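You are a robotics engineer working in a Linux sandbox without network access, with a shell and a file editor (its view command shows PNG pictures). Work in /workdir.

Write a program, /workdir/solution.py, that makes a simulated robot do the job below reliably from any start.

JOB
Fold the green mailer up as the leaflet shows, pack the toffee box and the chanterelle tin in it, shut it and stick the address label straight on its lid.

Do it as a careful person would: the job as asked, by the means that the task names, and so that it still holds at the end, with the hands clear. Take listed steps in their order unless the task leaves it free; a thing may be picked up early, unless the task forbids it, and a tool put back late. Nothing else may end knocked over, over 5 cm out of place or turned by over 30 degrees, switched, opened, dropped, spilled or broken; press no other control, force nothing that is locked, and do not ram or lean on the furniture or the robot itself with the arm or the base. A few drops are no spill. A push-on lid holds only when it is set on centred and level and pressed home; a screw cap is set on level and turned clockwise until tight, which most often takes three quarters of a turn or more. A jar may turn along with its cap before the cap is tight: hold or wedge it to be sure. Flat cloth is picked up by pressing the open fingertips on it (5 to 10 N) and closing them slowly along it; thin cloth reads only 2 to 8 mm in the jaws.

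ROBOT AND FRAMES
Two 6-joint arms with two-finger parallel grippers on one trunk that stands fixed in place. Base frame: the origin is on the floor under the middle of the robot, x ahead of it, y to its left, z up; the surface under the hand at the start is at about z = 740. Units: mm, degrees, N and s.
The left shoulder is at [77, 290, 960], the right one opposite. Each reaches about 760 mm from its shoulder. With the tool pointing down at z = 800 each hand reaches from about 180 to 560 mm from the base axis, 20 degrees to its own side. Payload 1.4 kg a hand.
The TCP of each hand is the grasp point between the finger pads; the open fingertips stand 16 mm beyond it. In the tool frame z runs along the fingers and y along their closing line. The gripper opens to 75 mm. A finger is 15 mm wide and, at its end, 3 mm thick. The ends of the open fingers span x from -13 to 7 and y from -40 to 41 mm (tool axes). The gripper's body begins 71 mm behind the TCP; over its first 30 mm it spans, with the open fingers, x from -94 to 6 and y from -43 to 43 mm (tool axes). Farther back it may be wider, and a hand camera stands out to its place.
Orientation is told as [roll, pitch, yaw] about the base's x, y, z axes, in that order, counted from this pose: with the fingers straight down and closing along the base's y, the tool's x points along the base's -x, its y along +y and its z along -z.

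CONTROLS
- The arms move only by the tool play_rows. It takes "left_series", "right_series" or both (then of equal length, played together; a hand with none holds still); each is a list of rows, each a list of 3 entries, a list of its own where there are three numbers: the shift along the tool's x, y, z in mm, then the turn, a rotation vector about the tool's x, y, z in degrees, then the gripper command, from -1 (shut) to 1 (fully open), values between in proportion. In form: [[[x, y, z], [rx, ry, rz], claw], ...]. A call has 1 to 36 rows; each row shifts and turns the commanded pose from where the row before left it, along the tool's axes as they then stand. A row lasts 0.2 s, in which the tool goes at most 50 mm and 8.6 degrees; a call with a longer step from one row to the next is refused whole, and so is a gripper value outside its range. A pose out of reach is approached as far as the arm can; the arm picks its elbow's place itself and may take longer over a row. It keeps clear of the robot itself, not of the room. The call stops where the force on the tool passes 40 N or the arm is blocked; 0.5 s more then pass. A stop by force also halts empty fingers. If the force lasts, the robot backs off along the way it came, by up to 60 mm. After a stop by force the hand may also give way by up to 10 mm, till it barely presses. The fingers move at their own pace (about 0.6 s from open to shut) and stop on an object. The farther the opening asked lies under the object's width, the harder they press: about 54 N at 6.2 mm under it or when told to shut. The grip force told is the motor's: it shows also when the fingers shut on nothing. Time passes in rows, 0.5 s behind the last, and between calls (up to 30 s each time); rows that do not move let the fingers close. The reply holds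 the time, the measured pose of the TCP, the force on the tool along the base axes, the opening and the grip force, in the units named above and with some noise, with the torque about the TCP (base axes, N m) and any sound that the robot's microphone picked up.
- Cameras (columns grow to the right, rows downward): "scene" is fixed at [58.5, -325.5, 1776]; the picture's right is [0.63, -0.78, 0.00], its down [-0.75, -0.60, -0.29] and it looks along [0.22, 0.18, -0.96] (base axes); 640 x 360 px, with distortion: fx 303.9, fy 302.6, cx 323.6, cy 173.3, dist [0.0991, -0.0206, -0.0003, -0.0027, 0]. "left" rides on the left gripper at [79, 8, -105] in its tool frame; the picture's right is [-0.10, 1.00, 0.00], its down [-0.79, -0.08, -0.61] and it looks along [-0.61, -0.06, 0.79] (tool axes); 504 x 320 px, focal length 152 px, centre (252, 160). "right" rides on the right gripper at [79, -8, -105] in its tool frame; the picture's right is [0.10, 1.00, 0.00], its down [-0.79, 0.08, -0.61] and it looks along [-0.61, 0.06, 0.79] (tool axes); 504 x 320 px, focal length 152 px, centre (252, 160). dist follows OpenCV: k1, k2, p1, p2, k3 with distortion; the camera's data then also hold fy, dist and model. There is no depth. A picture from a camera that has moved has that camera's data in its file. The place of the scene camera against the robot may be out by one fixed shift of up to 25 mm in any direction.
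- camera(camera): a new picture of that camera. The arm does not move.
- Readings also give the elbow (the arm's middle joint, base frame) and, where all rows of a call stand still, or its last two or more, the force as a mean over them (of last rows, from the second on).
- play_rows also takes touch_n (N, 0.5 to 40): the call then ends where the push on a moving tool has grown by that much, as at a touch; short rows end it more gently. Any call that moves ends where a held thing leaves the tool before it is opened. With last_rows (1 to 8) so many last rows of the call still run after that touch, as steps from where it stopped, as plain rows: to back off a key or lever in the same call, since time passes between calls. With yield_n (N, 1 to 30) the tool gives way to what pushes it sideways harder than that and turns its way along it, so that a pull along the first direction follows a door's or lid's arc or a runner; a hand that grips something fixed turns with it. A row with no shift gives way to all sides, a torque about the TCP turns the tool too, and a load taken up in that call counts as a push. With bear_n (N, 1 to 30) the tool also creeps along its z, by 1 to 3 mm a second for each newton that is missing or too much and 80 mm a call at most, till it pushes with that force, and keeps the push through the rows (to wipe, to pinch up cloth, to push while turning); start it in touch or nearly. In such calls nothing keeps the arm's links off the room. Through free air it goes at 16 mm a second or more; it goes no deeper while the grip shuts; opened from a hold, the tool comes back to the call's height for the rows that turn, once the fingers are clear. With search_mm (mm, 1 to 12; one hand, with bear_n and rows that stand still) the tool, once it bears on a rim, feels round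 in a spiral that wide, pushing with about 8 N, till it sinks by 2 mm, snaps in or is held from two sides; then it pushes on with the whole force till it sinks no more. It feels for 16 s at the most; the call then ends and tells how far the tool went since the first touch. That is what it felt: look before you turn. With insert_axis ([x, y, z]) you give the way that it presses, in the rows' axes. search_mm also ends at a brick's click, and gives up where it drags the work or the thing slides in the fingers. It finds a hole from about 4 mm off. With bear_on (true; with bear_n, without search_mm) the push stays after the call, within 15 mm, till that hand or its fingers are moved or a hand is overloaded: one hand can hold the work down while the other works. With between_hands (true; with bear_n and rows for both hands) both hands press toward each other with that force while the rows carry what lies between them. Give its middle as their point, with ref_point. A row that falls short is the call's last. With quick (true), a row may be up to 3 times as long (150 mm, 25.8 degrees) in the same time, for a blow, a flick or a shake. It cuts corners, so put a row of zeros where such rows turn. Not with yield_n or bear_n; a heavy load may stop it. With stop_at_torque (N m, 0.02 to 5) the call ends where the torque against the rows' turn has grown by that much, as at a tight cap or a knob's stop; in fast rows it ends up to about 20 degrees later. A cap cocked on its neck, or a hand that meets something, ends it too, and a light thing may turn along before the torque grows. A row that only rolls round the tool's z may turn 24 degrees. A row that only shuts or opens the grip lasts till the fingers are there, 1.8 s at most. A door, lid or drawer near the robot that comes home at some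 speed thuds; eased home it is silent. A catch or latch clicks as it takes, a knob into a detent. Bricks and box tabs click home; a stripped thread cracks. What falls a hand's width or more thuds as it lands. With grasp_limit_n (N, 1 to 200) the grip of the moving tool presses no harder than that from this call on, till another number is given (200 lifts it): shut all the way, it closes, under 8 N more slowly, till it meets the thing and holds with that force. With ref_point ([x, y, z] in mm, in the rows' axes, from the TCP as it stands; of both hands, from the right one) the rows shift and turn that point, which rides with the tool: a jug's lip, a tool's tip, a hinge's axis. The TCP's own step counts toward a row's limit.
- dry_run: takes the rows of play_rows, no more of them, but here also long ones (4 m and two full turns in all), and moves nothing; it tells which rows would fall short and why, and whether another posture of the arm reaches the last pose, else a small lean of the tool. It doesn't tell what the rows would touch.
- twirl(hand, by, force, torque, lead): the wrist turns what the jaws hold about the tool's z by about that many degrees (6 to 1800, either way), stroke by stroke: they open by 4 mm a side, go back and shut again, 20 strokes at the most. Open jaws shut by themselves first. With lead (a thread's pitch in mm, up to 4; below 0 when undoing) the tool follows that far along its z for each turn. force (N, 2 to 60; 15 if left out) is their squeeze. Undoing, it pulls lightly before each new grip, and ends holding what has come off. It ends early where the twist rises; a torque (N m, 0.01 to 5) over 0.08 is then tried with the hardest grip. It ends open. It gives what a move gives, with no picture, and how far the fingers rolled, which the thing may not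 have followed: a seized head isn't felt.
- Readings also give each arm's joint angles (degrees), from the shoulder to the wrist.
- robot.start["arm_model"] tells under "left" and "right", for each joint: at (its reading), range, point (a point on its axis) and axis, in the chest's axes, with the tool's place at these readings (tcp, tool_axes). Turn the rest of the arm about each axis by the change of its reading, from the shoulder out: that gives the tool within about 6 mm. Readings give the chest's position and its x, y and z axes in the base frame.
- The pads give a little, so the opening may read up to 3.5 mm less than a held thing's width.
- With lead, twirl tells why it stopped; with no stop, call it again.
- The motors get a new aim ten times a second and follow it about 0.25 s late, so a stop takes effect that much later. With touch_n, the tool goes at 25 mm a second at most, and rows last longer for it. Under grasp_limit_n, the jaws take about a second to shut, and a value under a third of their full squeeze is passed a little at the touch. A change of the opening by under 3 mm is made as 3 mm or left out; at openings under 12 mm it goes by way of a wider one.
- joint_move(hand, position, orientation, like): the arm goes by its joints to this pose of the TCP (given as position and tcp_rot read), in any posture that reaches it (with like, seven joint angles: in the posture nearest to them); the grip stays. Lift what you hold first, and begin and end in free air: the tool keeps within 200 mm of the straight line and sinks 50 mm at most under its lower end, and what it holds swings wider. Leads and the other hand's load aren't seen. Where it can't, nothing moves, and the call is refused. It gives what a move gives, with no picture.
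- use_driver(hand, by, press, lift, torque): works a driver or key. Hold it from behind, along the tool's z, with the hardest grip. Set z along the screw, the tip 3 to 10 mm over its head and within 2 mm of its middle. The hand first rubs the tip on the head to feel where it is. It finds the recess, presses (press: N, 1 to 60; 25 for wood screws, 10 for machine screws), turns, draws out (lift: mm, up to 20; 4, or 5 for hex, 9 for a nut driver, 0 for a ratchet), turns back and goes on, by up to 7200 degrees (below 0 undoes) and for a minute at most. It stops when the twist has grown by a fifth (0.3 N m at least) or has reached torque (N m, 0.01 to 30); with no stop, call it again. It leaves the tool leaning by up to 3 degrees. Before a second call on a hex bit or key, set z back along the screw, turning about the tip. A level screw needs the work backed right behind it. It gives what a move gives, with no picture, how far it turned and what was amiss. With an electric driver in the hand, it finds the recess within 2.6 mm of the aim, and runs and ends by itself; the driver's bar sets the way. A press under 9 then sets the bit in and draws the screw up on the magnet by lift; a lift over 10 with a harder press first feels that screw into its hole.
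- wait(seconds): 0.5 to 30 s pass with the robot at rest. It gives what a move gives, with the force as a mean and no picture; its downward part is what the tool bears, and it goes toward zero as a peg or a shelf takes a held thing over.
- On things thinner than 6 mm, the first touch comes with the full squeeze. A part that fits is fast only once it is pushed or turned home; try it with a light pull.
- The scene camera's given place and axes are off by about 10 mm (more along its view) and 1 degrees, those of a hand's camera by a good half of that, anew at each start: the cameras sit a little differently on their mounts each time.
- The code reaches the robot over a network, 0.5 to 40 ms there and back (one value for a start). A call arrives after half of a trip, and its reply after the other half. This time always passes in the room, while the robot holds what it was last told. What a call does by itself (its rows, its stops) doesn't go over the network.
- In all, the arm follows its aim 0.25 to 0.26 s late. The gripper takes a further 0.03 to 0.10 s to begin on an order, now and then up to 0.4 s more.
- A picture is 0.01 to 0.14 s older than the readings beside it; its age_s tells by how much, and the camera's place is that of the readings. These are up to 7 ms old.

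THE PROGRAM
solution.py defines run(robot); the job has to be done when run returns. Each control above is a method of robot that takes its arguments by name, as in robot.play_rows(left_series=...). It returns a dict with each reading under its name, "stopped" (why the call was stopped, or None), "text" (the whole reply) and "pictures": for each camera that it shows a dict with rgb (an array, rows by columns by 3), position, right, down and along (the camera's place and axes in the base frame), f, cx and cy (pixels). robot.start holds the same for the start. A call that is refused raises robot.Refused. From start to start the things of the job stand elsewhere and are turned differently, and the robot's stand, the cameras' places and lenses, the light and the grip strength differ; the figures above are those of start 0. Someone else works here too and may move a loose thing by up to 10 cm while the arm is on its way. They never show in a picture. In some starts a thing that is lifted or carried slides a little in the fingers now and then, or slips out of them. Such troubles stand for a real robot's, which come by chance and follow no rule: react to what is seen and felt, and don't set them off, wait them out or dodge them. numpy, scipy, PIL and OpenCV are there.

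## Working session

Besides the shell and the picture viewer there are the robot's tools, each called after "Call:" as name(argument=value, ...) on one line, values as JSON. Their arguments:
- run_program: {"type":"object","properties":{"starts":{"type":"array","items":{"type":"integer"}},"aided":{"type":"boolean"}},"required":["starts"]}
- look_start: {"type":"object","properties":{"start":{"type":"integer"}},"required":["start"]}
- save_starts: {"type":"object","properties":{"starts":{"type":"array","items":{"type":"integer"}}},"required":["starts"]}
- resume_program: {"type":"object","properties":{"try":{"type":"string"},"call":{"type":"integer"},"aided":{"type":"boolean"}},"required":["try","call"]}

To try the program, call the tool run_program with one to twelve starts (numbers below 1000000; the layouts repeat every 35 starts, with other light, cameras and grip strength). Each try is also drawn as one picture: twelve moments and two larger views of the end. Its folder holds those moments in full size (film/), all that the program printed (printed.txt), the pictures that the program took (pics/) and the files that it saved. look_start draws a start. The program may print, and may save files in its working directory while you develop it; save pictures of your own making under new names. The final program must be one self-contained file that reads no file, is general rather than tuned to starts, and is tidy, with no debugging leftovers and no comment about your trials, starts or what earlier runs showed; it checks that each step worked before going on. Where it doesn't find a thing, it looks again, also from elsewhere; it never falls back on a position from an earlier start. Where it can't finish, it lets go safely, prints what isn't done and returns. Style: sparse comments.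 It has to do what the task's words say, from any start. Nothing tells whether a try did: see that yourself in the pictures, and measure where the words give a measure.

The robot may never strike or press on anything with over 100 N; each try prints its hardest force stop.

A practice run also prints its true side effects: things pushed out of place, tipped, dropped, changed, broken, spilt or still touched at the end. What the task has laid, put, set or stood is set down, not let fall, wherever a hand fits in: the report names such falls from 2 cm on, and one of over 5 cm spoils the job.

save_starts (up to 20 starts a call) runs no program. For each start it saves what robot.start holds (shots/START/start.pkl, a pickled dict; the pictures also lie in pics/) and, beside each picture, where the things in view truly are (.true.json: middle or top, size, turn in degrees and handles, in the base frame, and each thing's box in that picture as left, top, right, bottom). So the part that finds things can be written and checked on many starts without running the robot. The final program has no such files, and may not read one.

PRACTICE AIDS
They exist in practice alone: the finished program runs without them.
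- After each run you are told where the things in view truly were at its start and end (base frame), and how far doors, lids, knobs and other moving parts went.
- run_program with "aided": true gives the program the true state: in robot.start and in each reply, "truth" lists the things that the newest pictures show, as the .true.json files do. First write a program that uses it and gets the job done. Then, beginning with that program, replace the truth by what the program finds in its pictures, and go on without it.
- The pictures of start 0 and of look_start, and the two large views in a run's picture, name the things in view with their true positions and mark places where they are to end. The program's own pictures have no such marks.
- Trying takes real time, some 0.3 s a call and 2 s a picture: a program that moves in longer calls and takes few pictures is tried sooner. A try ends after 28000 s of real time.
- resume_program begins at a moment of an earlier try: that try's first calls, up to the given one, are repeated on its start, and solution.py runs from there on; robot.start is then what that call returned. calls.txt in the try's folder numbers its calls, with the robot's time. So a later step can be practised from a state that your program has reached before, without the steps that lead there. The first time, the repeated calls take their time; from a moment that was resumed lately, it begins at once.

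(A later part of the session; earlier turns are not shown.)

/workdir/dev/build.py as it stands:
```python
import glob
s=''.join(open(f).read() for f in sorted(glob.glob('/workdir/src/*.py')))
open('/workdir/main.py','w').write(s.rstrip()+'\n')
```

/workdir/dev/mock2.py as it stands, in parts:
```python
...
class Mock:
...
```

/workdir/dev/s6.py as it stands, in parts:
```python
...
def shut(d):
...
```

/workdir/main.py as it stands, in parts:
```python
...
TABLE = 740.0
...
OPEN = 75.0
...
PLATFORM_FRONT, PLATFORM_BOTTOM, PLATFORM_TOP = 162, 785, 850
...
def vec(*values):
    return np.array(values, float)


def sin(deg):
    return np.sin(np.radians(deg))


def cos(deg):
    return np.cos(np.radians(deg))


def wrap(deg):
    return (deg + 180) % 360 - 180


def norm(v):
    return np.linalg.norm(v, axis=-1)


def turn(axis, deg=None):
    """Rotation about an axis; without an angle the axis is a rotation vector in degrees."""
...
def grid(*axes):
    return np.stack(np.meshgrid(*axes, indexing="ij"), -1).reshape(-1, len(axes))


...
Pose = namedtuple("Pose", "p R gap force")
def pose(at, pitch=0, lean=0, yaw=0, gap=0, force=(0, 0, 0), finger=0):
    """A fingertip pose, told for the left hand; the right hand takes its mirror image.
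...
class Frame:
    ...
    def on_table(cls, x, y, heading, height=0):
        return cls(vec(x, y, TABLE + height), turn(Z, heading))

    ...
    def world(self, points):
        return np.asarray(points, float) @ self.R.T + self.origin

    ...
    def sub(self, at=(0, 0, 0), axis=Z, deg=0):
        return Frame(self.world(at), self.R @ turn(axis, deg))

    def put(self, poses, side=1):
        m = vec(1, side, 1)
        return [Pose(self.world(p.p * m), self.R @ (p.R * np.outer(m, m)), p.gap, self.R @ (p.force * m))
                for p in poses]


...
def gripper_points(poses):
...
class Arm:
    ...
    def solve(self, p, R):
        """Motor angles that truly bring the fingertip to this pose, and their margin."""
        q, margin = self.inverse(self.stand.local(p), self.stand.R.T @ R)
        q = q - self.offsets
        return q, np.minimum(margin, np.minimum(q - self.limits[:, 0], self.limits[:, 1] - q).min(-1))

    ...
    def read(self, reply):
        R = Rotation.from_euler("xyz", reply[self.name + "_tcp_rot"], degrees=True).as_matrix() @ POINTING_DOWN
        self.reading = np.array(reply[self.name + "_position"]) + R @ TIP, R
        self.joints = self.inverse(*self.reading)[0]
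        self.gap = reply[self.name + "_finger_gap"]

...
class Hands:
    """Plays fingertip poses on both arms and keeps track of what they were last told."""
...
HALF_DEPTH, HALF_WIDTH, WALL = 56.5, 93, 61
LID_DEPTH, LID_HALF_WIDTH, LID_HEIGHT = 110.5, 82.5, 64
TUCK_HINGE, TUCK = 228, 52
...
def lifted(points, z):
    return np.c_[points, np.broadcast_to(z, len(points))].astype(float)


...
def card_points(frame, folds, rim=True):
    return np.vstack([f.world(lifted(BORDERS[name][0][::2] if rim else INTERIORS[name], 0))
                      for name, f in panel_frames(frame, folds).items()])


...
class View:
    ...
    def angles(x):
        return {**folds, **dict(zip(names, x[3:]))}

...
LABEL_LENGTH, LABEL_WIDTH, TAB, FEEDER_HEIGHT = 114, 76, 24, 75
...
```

```bash
cd /workdir; cat > src/c_moves.py <<'EOF'
# --------------------------------------------------------------- the moves
# Told for the left hand, in the mailer's frame unless another is given.

LEFT, RIGHT = 1, -1
LOCAL = Frame(np.zeros(3), np.eye(3))
SIDEWAYS = LOCAL.sub((0, 30, 0), Z, -90)


class Stroke:
    """One piece of handwork: through the air to hover, then enter, work and leave."""

    def __init__(self, side, hover, enter, work=(), leave=(), frame=LOCAL, step=12):
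        self.side, self.step = side, step
        self.hover, self.enter, self.work, self.leave = (frame.put(p, side) for p in (hover, enter, work, leave))
        self.poses = self.hover + self.enter + self.work + self.leave


def level(y, z, lean, push=0, down=0, pitch=0):
    return pose((0, y, z), pitch, lean, force=(0, -push, -down))


def behind(hinge, angle, radius, lean, force=0, pitch=0):
    """The finger behind a wall that stands at this angle, pushing it on."""
    return level(hinge + radius * cos(angle) + 4 * sin(angle), radius * sin(angle) - 4 * cos(angle), lean,
                 force * sin(angle), -force * cos(angle), pitch)


def hold_down(side, y, lean):
    return Stroke(side, [level(y, 70, lean)], [level(y, 25, lean)],
                  [level(y, 8, lean), level(y, 3, lean, 0, 5), level(y, 3, lean, 0, 12), level(y, 3, lean, 2, 22)],
                  [level(y, 3, lean), level(y + 5, 85, lean)], SIDEWAYS, 8)


def nudge(side, hinge, length):
    """Lifts a flat flap by friction on its edge, so that it keeps a gap for a finger."""
    def lifting(angle, push):
        return level(hinge + 2 + length * cos(angle), 2 + length * sin(angle), min(-12, -2 - angle), push)

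    edge = hinge + length
    return Stroke(side, [level(edge + 19, 60, -5)],
                  [level(edge + out, z, -12, push, down)
                   for out, z, push, down in ((18, 25, 0, 0), (7, 4, 0, 0), (7, 0, 0, 5), (2, 0, 3, 5), (2, 0, 11, 5))],
                  [lifting(angle, 11) for angle in np.linspace(0, 27, 8)[1:]],
                  [lifting(18, 6.6), lifting(9, 3.3), lifting(4, 0), level(edge + 18, 15, -12)], SIDEWAYS)


FRONT_HOLD, FRONT_NUDGE = hold_down(LEFT, 18, 45), nudge(RIGHT, HALF_DEPTH, WALL)
FRONT_RAISE = Stroke(
    RIGHT, [level(135, 40, 35)], [level(135, 15, 35), level(124.5, 2, 35), level(112.5, 2, 35)],
    [behind(HALF_DEPTH, angle, 52, 35, 4) for angle in (20, 40, 60, 80, 100, 120, 135, 146)],
    [behind(HALF_DEPTH, *spec) for spec in ((120, 52, 35, 2), (95, 52, 35), (70, 55, 35))] + [level(106, 95, 20)],
    SIDEWAYS, 15)
TUCK_HOLD, TUCK_NUDGE = hold_down(RIGHT, -170, 45), nudge(LEFT, TUCK_HINGE, TUCK)
BACK_HOLD = hold_down(RIGHT, 12, 15)
BACK_RAISE = Stroke(
    LEFT, [level(297, 40, 35)], [level(297, 15, 35), level(286.5, 2, 35), level(270.5, 2, 35)],
    [behind(HALF_DEPTH, *spec) for spec in (
        (15, 210, 35, 1), (30, 205, 45, 1), (45, 200, 60, 1), (60, 185, 63, 1), (72, 130, 63, 2), (78, 80, 58, 3),
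        (85, 46, 55, 5), (105, 44, 50, 7), (120, 44, 48, 9), (135, 44, 45, 11), (146, 44, 45, 13))],
    [behind(HALF_DEPTH, *spec) for spec in ((140, 46, 45, 6), (120, 48, 48, 3), (95, 48, 52), (70, 48, 58))]
    + [level(147, 35, 55), level(235, 60, 40), level(260, 130, 15)], SIDEWAYS, 15)


def pinch_front(side):
    def at(x, y, z, gap, down=0):
        return pose((x, y, z), 0, 40, 90, gap, (0, 0, -down))
    return Stroke(side, [at(-62, 85, 95, 36)], [at(-60, 45, 29, 36)], [at(-60, 45, 29, 0), at(-HALF_DEPTH, 45, 29, 0, 8)],
                  [at(-HALF_DEPTH, 45, 29, 36), at(-60, 90, 105, 36)], step=15)


def fold_ear(side, end, angle=0):
    """end: 1 for the back ear, -1 for the front one; angle: how it stands."""
    def at(angle, force=0, radius=38):
        return pose((end * (HALF_DEPTH - radius * sin(angle - 10)), 90 + radius * cos(angle - 10), 13),
                    np.interp(angle, [45, 120], [15, 30]) if end > 0 else 30, np.interp(angle, [-40, 20], [52, 45]),
                    force=(-end * force * cos(angle), -force * sin(angle), 0))

    first = min(angle, 0) - 22
    return Stroke(side, [at(first)._replace(p=vec(end * (82 - 0.6 * first), 175, 50))], [at(first - 3, 0, 70), at(first)],
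                  [at(a, 2) for a in np.linspace(first + 15, 142, 12)],
                  [at(110, 1), at(90, 0, 42), at(70, 0, 52), at(90)._replace(p=vec(0, 150, 50))], step=15)


def slip_under(side):
    return Stroke(side, [level(245, 45, 35, pitch=10)], [level(238, 6, 35, pitch=10), level(207, 5, 35, pitch=10)])


def roll_wall(side):
    """Raises the outer wall, rolls the inner one over it with the open jaws and squeezes the two."""
    def rolling(angle, lean, gap):
        return pose((0, 89 - 42 * sin(angle) + 5 * cos(angle), WALL + 42 * cos(angle) + 5 * sin(angle)), 30, lean, 0, gap,
                    (0, -3 * cos(angle), -3 * sin(angle)), finger=-1)

    return Stroke(
        side, [],
        [behind(HALF_WIDTH, angle, 105, lean, force, pitch) for angle, pitch, lean, force in (
            (15, 10, 35, 1), (30, 10, 40, 1), (45, 15, 50, 1), (60, 20, 50, 1), (75, 25, 45, 1), (90, 30, 35, 2))],
        [rolling(*spec) for spec in ((0, 35, 15), (5, 33, 30), (10, 30, 45), (15, 27, 60), (20, 24, 74), (30, 20, 74),
                                     (45, 15, 74), (60, 10, 74), (75, 5, 74), (90, 0, 74), (100, 0, 74))]
        + [pose((0, y, z), 30, gap=74, force=(0, 0, -3), finger=-1) for y, z in ((50, 45), (53, 32), (54, 20))]
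        + [pose((0, 89.5, 20), 30, gap=40)],
        [pose((0, 89.5, 20), 30, gap=40), pose((-10, 89.5, 85), 25, gap=40)], step=8)


def press_ridge(side):
    def at(z, down=0):
        return pose((-10, 89.5, z), 25, force=(0, 0, -down))
    return Stroke(side, [at(90)], [at(LID_HEIGHT)], [at(LID_HEIGHT, 20)], [at(95)], step=5)


SIDE_HOLD = Stroke(LEFT, [pose((-10, 89.5, 90), 30, gap=45)], [pose((0, 89.5, 30), 30, gap=45)],
                   [pose((0, 89.5, 30), 30), pose((0, 89.5, 30), 30, -3, force=(0, 0, -6))],
                   [pose((0, 89.5, 30), 30, gap=45), pose((-10, 89.5, 95), 30, gap=45)], step=15)


def lay_in(tilt, height, gap):
    def at(x, y, z, gap=0, down=0):
        return pose((x, y, z), 0, tilt, 90, gap, (0, 0, -down))
    return Stroke(LEFT, [at(-10, 220, 110)], [at(-5, 0, 95)], [at(0, 0, height + 20), at(0, 0, height + 8, down=2)],
                  [at(0, 0, height + 8, gap), at(0, 0, 100, gap)])


def lid_frame(angle):
    """z runs up the lid, x out of its top; angle 0 is upright, 90 shut."""
    return LOCAL.sub((HALF_DEPTH, 0, 62.5), Y, -angle)


LID_WORK = 15


def at_lid_side(x, y, z, gap=0, force=(0, 0, 0), finger=0):
    return pose((x, y, z), 0, 66, 90, gap, force, finger)


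def grab_lid(angle):
    swing = [lid_frame(a - angle).put([at_lid_side(0, 68, 42, force=(0, 0, -2))])[0] for a in (angle,)]
    stroke = Stroke(RIGHT, [pose((10, 150, 60), 15, 60, 90, 70)],
                    [pose((10, 110, 50), 8, 64, 90, 70), at_lid_side(8, 68, 42, 70), at_lid_side(0, 68, 42, 30)],
                    [at_lid_side(0, 68, 42)], frame=lid_frame(angle), step=15)
    for a, down in zip(np.linspace(angle, LID_WORK, 8), [0] + [2] * 6 + [8]):
        stroke.work += lid_frame(a).put([at_lid_side(0, 68, 42, force=(0, 0, -down))], RIGHT)
    stroke.leave = lid_frame(LID_WORK).put([at_lid_side(0, 68, 42, 40), at_lid_side(0, 165, 80, 40)], RIGHT)
    stroke.poses += stroke.work + stroke.leave
    return stroke


def curling(angle, radius, force):
    """Inner finger's place across and beyond a lid flap's hinge, its push, and the opening that clears the lid."""
    force *= np.interp(angle, [-10, 15, 100, 130], [0, 1, 1, 0.7])
    return (4 * cos(angle) - radius * sin(angle), radius * cos(angle) + 4 * sin(angle),
            -force * cos(angle), -force * sin(angle), 60 if angle <= 90 else min(60, radius * sin(angle) + 22))


def fold_tuck():
    def at(angle, radius=40, force=7.5):
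        x, z, fx, fz, gap = curling(angle, radius, force)
        return pose((x, 20, LID_DEPTH + z), 5, 12, 90, gap, (fx, 0, fz), finger=-1)

    return Stroke(LEFT, [pose((30, 30, 180), 5, 12, 90, 60, finger=-1)], [at(angle) for angle in range(-30, 136, 15)],
                  [pose((-8, 20, 80), 5, 12, 90, 28), pose((-1.5, 20, 76), 5, 12, 90)],
                  [pose((-1.5, 20, 78), 5, 12, 90, 60), at(120, 40, 1), at(90, 40, 0), at(60, 50, 0),
                   pose((-20, 60, 170), 5, 12, 90, 60, finger=-1)], lid_frame(LID_WORK), 10)


def fold_wing(side):
    def at(angle, radius, force):
        x, y, fx, fy, gap = curling(angle, radius, force)
        return at_lid_side(x, LID_HALF_WIDTH + y, 43, gap, (fx, fy, 0), finger=-1)

    return Stroke(side, [at_lid_side(40, 165, 70, 50, finger=-1)],
                  [at_lid_side(38, 118, 43, 50, finger=-1)]
                  + [at(angle, np.interp(angle, [70, 130], [38, 28]), 5) for angle in range(-15, 136, 15)],
                  [at_lid_side(-6, 60, 43, 24), at_lid_side(-1.5, 57, 43), at_lid_side(-1.5, 57, 43, force=(0, 0, -8))],
                  [at(150, 25, 0), at(120, 25, 0), at(90, 25, 0), pose((-25, 150, 70), 10, 60, 90, 50, finger=-1)],
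                  lid_frame(LID_WORK), 10)


def steer_tuck():
    """A finger at the front wall that stops the box from sliding, then guides the tuck flap inside."""
    def at(*p):
        return Pose(vec(*p), turn(X, -40) @ pose(p, 36, 0, 90).R, 0, np.zeros(3))
    return Stroke(LEFT, [at(-95, 70, 100)], [at(-72, 5, 40), at(-60, 5, 35)],
                  [at(-68, 10, 55), at(-64, 20, 84), at(-47, 20, 82)], [at(-70, 35, 84), at(-100, 100, 120)], step=10)


def push_lid():
    def at(angle, force):
        lid = lid_frame(angle)
        return pose(lid.world((7, 0, np.interp(angle, [20, 55, 70, 85], [85, 65, 65, 85]))), 0, 50, 15, 0, -force * lid.R[:, 0])
    return Stroke(RIGHT, [pose((100, 130, 170), 15, 45)], [at(-15, 0)] + [at(a, 4) for a in (10, 30, 45, 57)],
                  [at(62, 4), at(67, 4)], [at(78, 3), at(85, 3), at(90, 3), at(90, 12)], step=10)


def peel(pitch, yaw):
    """In the label's frame: the near finger bends the tab up, the jaws take it and draw the label off."""
    def at(x, z, gap):
        return pose((TAB - LABEL_LENGTH / 2 + x, 0, z), pitch, 0, yaw, gap, finger=-np.sign(yaw))
    return Stroke(RIGHT, [at(-42, 70, 60)], [at(-38, -18, 60), at(-18, -18, 60)],
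                  [at(-14, -8, 50), at(-10, 0, 35), at(-6, 5, 20), at(-4, 7, 10), at(-3, 7, 0)],
                  [at(-3, 20, 0), at(10, 50, 0), at(35, 85, 0), at(35, 130, 0)], step=5)


LABEL_PLACE = vec(0, -19, LID_HEIGHT)


def lay_label(yaw, far_edge=(0, 0, 97)):
    """far_edge: the middle of the label's far edge, in the tool's axes from the fingertip."""
    R = LOCAL.put([pose((0, 0, 0), 25, 0, yaw)], RIGHT)[0].R
    touch = (LABEL_PLACE + X * LABEL_LENGTH / 2 - R @ far_edge) * (1, -1, 1)

    def at(x, z, gap=0):
        return pose((touch[0] + x, touch[1], LID_HEIGHT + z), 25, 0, yaw, gap)

    high = touch[2] - LID_HEIGHT
    return Stroke(RIGHT, [at(0, high + 30)], [at(0, high + 8), at(0, high - 3)],
                  [at(-10, 75), at(-24, 53), at(-36, 32), at(-44, 17)],
                  [at(-44, 17, 16), at(-58, 11, 16), at(-66, 9, 16), at(-90, 9, 16), at(-110, 70, 16)], step=4)


def on_lid(x, y, z, down=0):
    return pose((x, y, LID_HEIGHT + z), 0, 55, 90, force=(0, 0, -down))


BOX_HOLD = Stroke(LEFT, [on_lid(45, 130, 60)], [on_lid(45, 80, 10)], [on_lid(45, 80, 0, 15)], [on_lid(45, 80, 40)], step=8)


def wipe(y):
    return Stroke(LEFT, [on_lid(45, y, 40)], [on_lid(45, y, 5), on_lid(45, y, 0, 8)], [on_lid(-50, y, 0, 8)],
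                  [on_lid(-50, y, 40)], step=10)


def watch(side):
    return pose((-60, 190, 150), 10, 15, 55, OPEN)


EOF
python3 - <<'EOF'
s=open('/workdir/src/c_moves.py').read()
s=s.replace("    swing = [lid_frame(a - angle).put([at_lid_side(0, 68, 42, force=(0, 0, -2))])[0] for a in (angle,)]\n","")
a=s.index('def grab_lid'); b=s.index('def curling')
s=s[:a]+'''def grab_lid(angle):
    """Takes the lid by its side and swings it from this angle to where its flaps are folded."""
    lid = lid_frame(angle)
    swing = zip(np.linspace(angle, LID_WORK, 8), [0] + [2] * 6 + [8])
    return Stroke(RIGHT, lid.put([pose((10, 150, 60), 15, 60, 90, 70)]),
                  lid.put([pose((10, 110, 50), 8, 64, 90, 70), at_lid_side(8, 68, 42, 70), at_lid_side(0, 68, 42, 30),
                           at_lid_side(0, 68, 42)]),
                  [lid_frame(a).put([at_lid_side(0, 68, 42, force=(0, 0, -down))])[0] for a, down in swing],
                  lid_frame(LID_WORK).put([at_lid_side(0, 68, 42, 40), at_lid_side(0, 165, 80, 40)]), step=15)


'''+s[b:]
a=s.index('def watch'); s=s[:a]
open('/workdir/src/c_moves.py','w').write(s)
EOF
cat > src/d_plan.py <<'EOF'
# ------------------------------------------------------- where to do the work

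def both_sides(**angles):
    return {f"{hand} {name.replace('_', ' ')}": angle for name, angle in angles.items() for hand in ("left", "right")}


WALLS_UP = {"front": 83, "back": 80, "lid": -27, "tuck": 10}
EARS_IN = {**WALLS_UP, **both_sides(front_ear=85, back_ear=85)}
LOCKED = both_sides(outer=90, ridge=90, inner=90)
TRAY = {**EARS_IN, **LOCKED, "front": 90, "back": 89}
SHUT = {**TRAY, **both_sides(wing=90), "lid": 90, "tuck": 90}

Stage = namedtuple("Stage", "strokes folds headings carrier")
FACING = range(-45, 46, 5)
STAGES = {
    "walls": Stage([FRONT_HOLD, FRONT_NUDGE, FRONT_RAISE, TUCK_HOLD, TUCK_NUDGE, BACK_HOLD, BACK_RAISE, pinch_front(LEFT)],
                   {}, range(70, 111, 5), None),
    "right ears": Stage([fold_ear(RIGHT, 1), fold_ear(RIGHT, -1), pinch_front(LEFT), pinch_front(RIGHT)],
                        WALLS_UP, FACING, pinch_front(LEFT)),
    "left side": Stage([fold_ear(LEFT, 1), fold_ear(LEFT, -1), slip_under(LEFT), roll_wall(LEFT), SIDE_HOLD, pinch_front(RIGHT)],
                       EARS_IN, FACING, pinch_front(RIGHT)),
    "right side": Stage([slip_under(RIGHT), roll_wall(RIGHT), SIDE_HOLD],
                        {**TRAY, "right outer": 0, "right ridge": 0, "right inner": 0}, FACING, SIDE_HOLD),
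    "lid": Stage([SIDE_HOLD, lay_in(15, 3, 60), grab_lid(-27), fold_tuck(), fold_wing(LEFT), fold_wing(RIGHT),
                  steer_tuck(), push_lid()], TRAY, FACING, SIDE_HOLD),
}


def placed(points, places):
    """Points of a frame on the table, for each of the frame's places (x, y, heading)."""
    return np.swapaxes(spins(places) @ points.T, 1, 2) + lifted(places[:, :2], TABLE)[:, None]


def spins(places):
    return Rotation.from_rotvec(places[:, 2:] * Z, degrees=True).as_matrix()


def box_distance(points, low, high):
    beyond = np.maximum(low - points, points - high)
    return norm(np.maximum(beyond, 0)) + np.minimum(beyond.max(-1), 0)


def thinned(points, cell=14):
    return points[np.unique(np.round(points / cell), axis=0, return_index=True)[1]]


def interpolated(keys, spacing=(15, 15, 6)):
    parts = [np.linspace(a, b, int(np.abs((b - a) / spacing).max()) + 2)[1:] for a, b in zip(keys, keys[1:])]
    return np.vstack([keys[0], *parts])


class Site:
    """Rates places for the mailer by the arms' reach and by the room left to all that stands around."""

    def __init__(self, arms, label, far):
        self.arms, self.label, self.far = arms, label, far

    def room(self, points, feeder=True):
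        rooms = [self.far - points[..., 0], points[..., 0] - 70,
                 box_distance(points, (-200, -430, PLATFORM_BOTTOM), (PLATFORM_FRONT, 430, PLATFORM_TOP)) - 15]
        if feeder:
            local = self.label.local(points)
            rooms += [box_distance(local, (-35, -60, -200), (87, 60, 0)), box_distance(local, (-57, -38, -4), (0, 38, 4))]
        return np.min(rooms, axis=(0, -1))

    def reach(self, moves, places):
        margins = [self.arms[side].solve(placed(np.array([p.p for p in poses]), places),
                                         spins(places)[:, None] @ np.array([p.R for p in poses]))[1].min(1)
                   for side, poses in moves]
        return np.min(margins, axis=0)

    @staticmethod
    def cloud(moves, folds):
        points = np.vstack([card_points(LOCAL, folds)] + [gripper_points(poses) for _, poses in moves])
        return thinned(points[(points[:, 2] < 125) | (points[:, 0] > 100)])

    def rate(self, moves, folds, places):
        score = 2 * np.minimum(self.reach(moves, places), 10)
        cloud = self.cloud(moves, folds)
        for part in np.array_split(np.arange(len(places)), len(places) // 100 + 1):
            score[part] += np.minimum(self.room(placed(cloud, places[part])), 20)
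        return score

    def choose(self, stage, previous=None):
        moves = [(stroke.side, stroke.poses) for stroke in stage.strokes]
        places = grid(np.arange(350, 500, 12.0), np.arange(-200, 261, 15.0), stage.headings)
        liking = -np.abs(places - (385, -100, np.median(stage.headings))) @ (0.015, 0.012, 0.06)
        shortlist = np.argsort(-2 * np.minimum(self.reach(moves, places), 10) - liking)[:2500]
        places, score = places[shortlist], self.rate(moves, stage.folds, places[shortlist]) + liking[shortlist]
        if stage.carrier:
            best = np.argsort(-score)[:150]
            places, carry = places[best], [(stage.carrier.side, stage.carrier.work[-1:])]
            way = [self.rate(carry, stage.folds, previous + (places - previous) * t) for t in (0.2, 0.4, 0.6, 0.8)]
            score = score[best] + np.min(way, axis=0) - 0.005 * norm(places - previous)
        return places[score.argmax()]

    def route(self, start, goal, folds, centre):
        """Places from start to goal, turning about the given point of the card where there is room."""
        def middles(places, sign):
            return places + sign * (spins(places) @ centre)

        rim, best = card_points(LOCAL, folds)[::2], (np.inf, None)
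        spin = wrap(goal[2] - start[2])
        first, last = middles(np.array([start, goal]), 1)
        for heading in start[2] + spin, start[2] + spin - np.copysign(360, spin):
            end = vec(*last[:2], heading)
            vias = [[vec(x, y, start[2]), vec(x, y, heading)] for x, y in grid(range(320, 461, 15), range(-150, 281, 20))]
            for via in [[], *vias]:
                path = interpolated([first, *via, end])
                points = placed(rim, middles(path, -1))
                rooms = self.room(points)
                cost = (20 * max(0, min(18, rooms[0], rooms[-1]) - rooms.min()) + np.maximum(18 - rooms, 0).mean()
                        + len(path) + 0.3 * points[..., 1].max())
                best = min(best, (cost, middles(path, -1)), key=lambda option: option[0])
        return best[1]


EOF
python3 dev/build.py
cat > /tmp/t8.py <<'EOF'
exec(open('/workdir/main.py').read()); exec(open('/workdir/dev/hooks.py').read())
import sys,json; sys.path.insert(0,'/workdir/dev'); from mock2 import Mock
for st in map(int,sys.argv[1:]):
    r=Mock(st); H=Hands(r); T={}; t0=time.time()
    for f in glob.glob(f'/workdir/shots/{st}/pics/*.true.json'):
        for t in json.load(open(f))['things']: T[t['name']]=t
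    l=T['address label']; m=T['green mailer']; M=Frame.on_table(*m['centre'][:2],m['yaw']+90)
    S=Site({1:H.left,-1:H.right},Frame.on_table(*l['centre'][:2],l['yaw']+90,75),max(600,card_points(M,{})[:,0].max()+20))
    prev=None; out=f'{st:2d}'
    for n,s in STAGES.items():
        prev=S.choose(s,prev); mv=[(k.side,k.poses) for k in s.strokes]
        out+=' | %3d %4d %3d r%2d c%2d'%(*prev,S.reach(mv,prev[None])[0],S.room(placed(S.cloud(mv,s.folds),prev[None]))[0])
        if n=='walls': R=S.route(M.place,prev,{},vec(45,0,0)); rr=S.room(placed(card_points(LOCAL,{}),R))
    print(out,'| rt',len(R),int(R[-1,2]-R[0,2]),int(rr[0]),int(rr.min()),'%.0fs'%(time.time()-t0),flush=True)
EOF
python3 /tmp/t8.py 10 29 21
```

```text
10 | 434  -95  90 r21 c23 | 398  -80  10 r10 c21 | 398  -95 -10 r23 c21 | 386  -95   0 r36 c37 | 386  -35  -5 r11 c31 | rt 36 179 20 20 13s
29 | 458   -5 110 r10 c 6 | 398  145  10 r19 c20 | 422   85  -5 r12 c20 | 386  205   0 r19 c23 | 350  -50 -15 r11 c-4 | rt 36 150 20 6 13s
21 | 386  -65  90 r26 c-6 | 398  115   5 r26 c 0 | 398   40  -5 r28 c 0 | 434   25   5 r38 c28 | 386  -35  -5 r11 c31 | rt 24 -92 28 -6 13s
```

```bash
cd /workdir; cat > /tmp/t9.py <<'EOF'
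exec(open('/workdir/main.py').read()); exec(open('/workdir/dev/hooks.py').read())
import sys,json; sys.path.insert(0,'/workdir/dev'); from mock2 import Mock
H=Hands(Mock(10)); S=Site({1:H.left,-1:H.right},Frame.on_table(400,-900,0,75),900)
for n,pl in (('walls',(372,0,90)),('right ears',(385,0,0)),('left side',(385,0,0)),('right side',(385,0,0)),('lid',(385,0,0))):
    print(n)
    for k in STAGES[n].strokes:
        P=placed(gripper_points(k.poses),np.array([pl],float))[0]; low=P[P[:,2]<825]
        pf=box_distance(P,(-200,-430,785),(162,430,850)); 
        print('   side',k.side,'reach',round(S.reach([(k.side,k.poses)],np.array([pl],float))[0]),'platform',round(pf.min()),P[pf.argmin()],'low y',low[:,1].min().round() if len(low) else '', 'x there',low[low[:,1].argmin(),0].round() if len(low) else '','xmax',P[:,0].max().round(),'zmin',P[:,2].min().round())
for y in (-100,-50,0,50,100,150):
    print(y,[[int(S.reach([(k.side,k.poses) for k in STAGES['lid'].strokes],np.array([(x,y,h)],float))[0]) for x in (350,390,430,470)] for h in (-30,-15,0,15,30)])
EOF
python3 /tmp/t9.py
```

```text
walls
   side 1 reach 48 platform 82 [243.5 115.6 831.5] low y 16.0 x there 347.0 xmax 438.0 zmin 741.0
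   side -1 reach 21 platform 81 [243.5 -78.9 848.9] low y -145.0 x there 415.0 xmax 438.0 zmin 739.0
   side -1 reach 49 platform 81 [ 243.5 -219.6  837.4] low y -235.0 x there 437.0 xmax 438.0 zmin 741.0
   side -1 reach 52 platform 82 [243.5  62.5 841.4] low y 61.0 x there 438.0 xmax 438.0 zmin 741.0
   side 1 reach 45 platform 82 [243.5 241.4 848.9] low y 190.0 x there 438.0 xmax 438.0 zmin 739.0
   side -1 reach 46 platform 82 [243.5 -63.3 849.4] low y -82.0 x there 438.0 xmax 438.0 zmin 742.0
   side 1 reach 25 platform 82 [243.5 319.  849.6] low y 20.0 x there 347.0 xmax 438.0 zmin 741.0
   side 1 reach 51 platform -3 [159. -82. 816.] low y -108.0 x there 272.0 xmax 354.0 zmin 765.0
right ears
   side -1 reach 39 platform 87 [ 245.9 -219.2  872.4] low y -286.0 x there 460.0 xmax 566.0 zmin 749.0
   side -1 reach 15 platform -18 [ 143.9 -221.   821.1] low y -283.0 x there 254.0 xmax 450.0 zmin 749.0
   side 1 reach 44 platform 115 [277.  100.1 824.6] low y 41.0 x there 343.0 xmax 376.0 zmin 765.0
   side -1 reach 44 platform 115 [ 277.  -100.1  824.6] low y -213.0 x there 347.0 xmax 376.0 zmin 765.0
left side
   side 1 reach 39 platform 87 [245.9 219.2 872.4] low y 62.0 x there 408.0 xmax 566.0 zmin 749.0
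   side 1 reach 15 platform -18 [143.9 221.  821.1] low y 62.0 x there 351.0 xmax 450.0 zmin 749.0
   side 1 reach 52 platform 105 [266.  266.2 860.2] low y 205.0 x there 379.0 xmax 470.0 zmin 743.0
   side 1 reach 39 platform 66 [227.7  68.  847.5] low y 29.0 x there 346.0 xmax 471.0 zmin 757.0
   side 1 reach 52 platform 65 [227.5 106.1 846.4] low y 44.0 x there 349.0 xmax 431.0 zmin 767.0
   side -1 reach 44 platform 115 [ 277.  -100.1  824.6] low y -213.0 x there 347.0 xmax 376.0 zmin 765.0
right side
   side -1 reach 52 platform 105 [ 266.  -266.2  860.2] low y -342.0 x there 466.0 xmax 470.0 zmin 743.0
   side -1 reach 39 platform 66 [ 227.7 -112.   847.5] low y -295.0 x there 366.0 xmax 471.0 zmin 757.0
   side 1 reach 52 platform 65 [227.5 106.1 846.4] low y 44.0 x there 349.0 xmax 431.0 zmin 767.0
lid
   side 1 reach 52 platform 65 [227.5 106.1 846.4] low y 44.0 x there 349.0 xmax 431.0 zmin 767.0
   side 1 reach 37 platform 166 [328.  -71.5 841.6] low y -37.0 x there 336.0 xmax 442.0 zmin 750.0
   side -1 reach 19 platform 210 [ 364.8 -264.5  903.3] low y -301.0 x there 479.0 xmax 574.0 zmin 788.0
   side 1 reach 22 platform 192 [328.1  39.4 945.9] low y  x there  xmax 486.0 zmin 865.0
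   side 1 reach 22 platform 199 [341.5 121.4 936.8] low y 192.0 x there 412.0 xmax 535.0 zmin 795.0
   side -1 reach 22 platform 199 [ 341.5 -121.4  936.8] low y -292.0 x there 450.0 xmax 535.0 zmin 795.0
   side 1 reach 12 platform 26 [187.6 212.  856. ] low y -10.0 x there 287.0 xmax 340.0 zmin 770.0
   side -1 reach 32 platform 99 [255.7 -91.6 880.8] low y -91.0 x there 363.0 xmax 575.0 zmin 807.0
-100 [[-12, -33, -53, -73], [0, -10, -22, -34], [-21, -16, -24, -32], [-36, -37, -40, -60], [-46, -50, -70, -90]]
-50 [[-23, -32, -52, -72], [11, 4, -7, -21], [-2, 1, -6, -18], [-24, -31, -37, -57], [-41, -51, -70, -90]]
0 [[-32, -32, -52, -72], [-4, -4, -15, -27], [8, 12, 7, -13], [-11, -23, -37, -57], [-36, -53, -72, -92]]
50 [[-39, -38, -54, -73], [-18, -17, -25, -33], [3, 5, 5, -13], [-2, -17, -38, -58], [-37, -56, -76, -96]]
100 [[-44, -43, -56, -76], [-29, -35, -33, -39], [-14, -10, -7, -21], [1, -19, -40, -60], [-44, -63, -82, -102]]
150 [[-48, -47, -60, -80], [-38, -41, -39, -47], [-27, -23, -20, -31], [-12, -25, -43, -64], [-52, -71, -90, -109]]
```

```bash
cd /workdir; cat > /tmp/t9.py <<'EOF'
exec(open('/workdir/main.py').read()); exec(open('/workdir/dev/hooks.py').read())
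import sys,json; sys.path.insert(0,'/workdir/dev'); from mock2 import Mock
H=Hands(Mock(10)); S=Site({1:H.left,-1:H.right},Frame.on_table(400,-900,0,75),900)
for nm,ks in (('grab',[grab_lid(-27)]),('wings',[fold_tuck(),fold_wing(1),fold_wing(-1)]),('steer',[steer_tuck()]),('push',[push_lid()])):
  print(nm)
  for y in (-100,-50,0,50,100,150):
    print(y,[[int(S.reach([(k.side,k.poses) for k in ks],np.array([(x,y,h)],float))[0]) for x in (350,390,430,470)] for h in (-20,-10,0,10,20)])
for k in (grab_lid(-27),steer_tuck()):
  print([ (H.left if k.side>0 else H.right).solve(p.p,p.R)[0].round().astype(int).tolist() for p in Frame.on_table(430,50,0).put(k.poses)][::2])
EOF
python3 /tmp/t9.py
```

```text
grab
-100 [[10, 19, 19, 19], [-7, 0, 6, 0], [-21, -16, -24, -23], [-31, -34, -34, -48], [-40, -40, -51, -70]]
-50 [[16, 20, 20, 20], [18, 19, 19, 14], [-2, 1, -6, -18], [-18, -26, -26, -45], [-34, -35, -49, -69]]
0 [[12, 20, 24, 23], [20, 20, 20, 19], [19, 19, 7, -13], [0, -18, -23, -44], [-27, -29, -49, -69]]
50 [[11, 19, 28, 27], [23, 23, 22, 21], [20, 19, 11, -9], [14, -7, -22, -43], [-18, -31, -52, -72]]
100 [[13, 21, 30, 31], [24, 26, 25, 23], [22, 21, 11, -9], [18, -2, -23, -44], [-15, -35, -55, -76]]
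150 [[19, 26, 34, 35], [28, 30, 29, 18], [25, 23, 7, -12], [14, -5, -26, -46], [-19, -40, -60, -80]]
wings
-100 [[0, -11, -23, -37], [0, -9, -21, -34], [-14, -10, -20, -32], [-25, -23, -29, -31], [-34, -38, -37, -52]]
-50 [[2, -7, -19, -40], [17, 5, -6, -20], [3, 5, -5, -18], [-11, -10, -13, -18], [-24, -31, -30, -47]]
0 [[-11, -22, -23, -43], [4, 4, 4, -9], [21, 20, 7, -5], [4, 4, 4, -9], [-11, -22, -23, -43]]
50 [[-24, -31, -30, -47], [-11, -10, -13, -18], [3, 5, 7, 5], [20, 20, 17, -2], [2, -7, -19, -39]]
100 [[-34, -38, -37, -52], [-25, -23, -29, -27], [-14, -10, -7, -4], [0, 4, 9, 0], [14, 3, -17, -37]]
150 [[-45, -44, -42, -59], [-35, -33, -36, -35], [-27, -23, -20, -25], [-17, -11, -6, -1], [-6, 2, -16, -37]]
steer
-100 [[21, 27, 34, 42], [22, 26, 32, 39], [27, 29, 34, 39], [35, 37, 40, 44], [44, 48, 50, 53]]
-50 [[15, 21, 29, 37], [13, 18, 25, 32], [17, 20, 25, 31], [24, 26, 29, 34], [36, 36, 38, 41]]
0 [[9, 16, 24, 33], [7, 12, 19, 27], [8, 12, 17, 24], [15, 16, 20, 25], [25, 25, 27, 31]]
50 [[6, 13, 22, 31], [2, 8, 15, 24], [3, 6, 12, 19], [6, 8, 13, 18], [15, 15, 18, 22]]
100 [[1, 9, 18, 28], [0, 6, 14, 22], [-1, 2, 9, 17], [0, 3, 7, 14], [7, 7, 10, 15]]
150 [[-2, 5, 10, 14], [-5, 3, 12, 21], [-5, 1, 8, 15], [-3, 0, 4, 12], [0, 1, 5, 10]]
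push
-100 [[29, 39, 43, 32], [37, 40, 33, 13], [34, 29, 14, -5], [20, 11, -6, -25], [3, -11, -28, -47]]
-50 [[31, 41, 46, 33], [38, 43, 33, 13], [40, 33, 13, -5], [29, 14, -4, -24], [11, -6, -25, -45]]
0 [[36, 45, 49, 30], [42, 45, 30, 11], [42, 30, 10, -8], [29, 10, -8, -27], [11, -7, -26, -45]]
50 [[43, 52, 43, 24], [49, 43, 24, 5], [42, 23, 5, -13], [22, 4, -14, -33], [3, -14, -33, -52]]
100 [[50, 52, 34, 16], [51, 34, 16, -1], [32, 14, -3, -21], [12, -4, -22, -41], [-6, -24, -42, -60]]
150 [[55, 40, 23, 6], [39, 22, 5, -11], [20, 3, -13, -31], [1, -15, -33, -50], [-18, -35, -52, -70]]
[[8, 61, 38, 81, -60, -66], [15, 67, 34, 70, -68, -51], [15, 64, 39, 68, -68, -51], [16, 57, 51, 56, -67, -51], [17, 47, 70, 36, -63, -51], [18, 40, 85, 19, -60, -53], [19, 35, 98, 2, -56, -56], [6, 26, 98, 30, -64, -78]]
[[-36, -7, 147, -12, 5, 39], [-42, 25, 135, -32, -1, 34], [-41, 9, 137, -17, 1, 36], [-39, 6, 140, -18, 2, 37]]
```

```bash
cd /workdir; ls; ls src dev; wc -l src/*.py
```

```text
dev
main.py
pics
runs
shots
solution.py
src
start0
dev:
build.py
geo.py
hooks.py
kin.py
lib.py
mock.py
mock2.py
s2.py
s3.py
s4.py
s5.py
s6.py
s7.py
st.py
view.py
vis.py

src:
a_base.py
b_vision.py
c_moves.py
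d_plan.py
e_job.py
  347 src/a_base.py
  391 src/b_vision.py
  230 src/c_moves.py
  117 src/d_plan.py
   20 src/e_job.py
 1105 total
```

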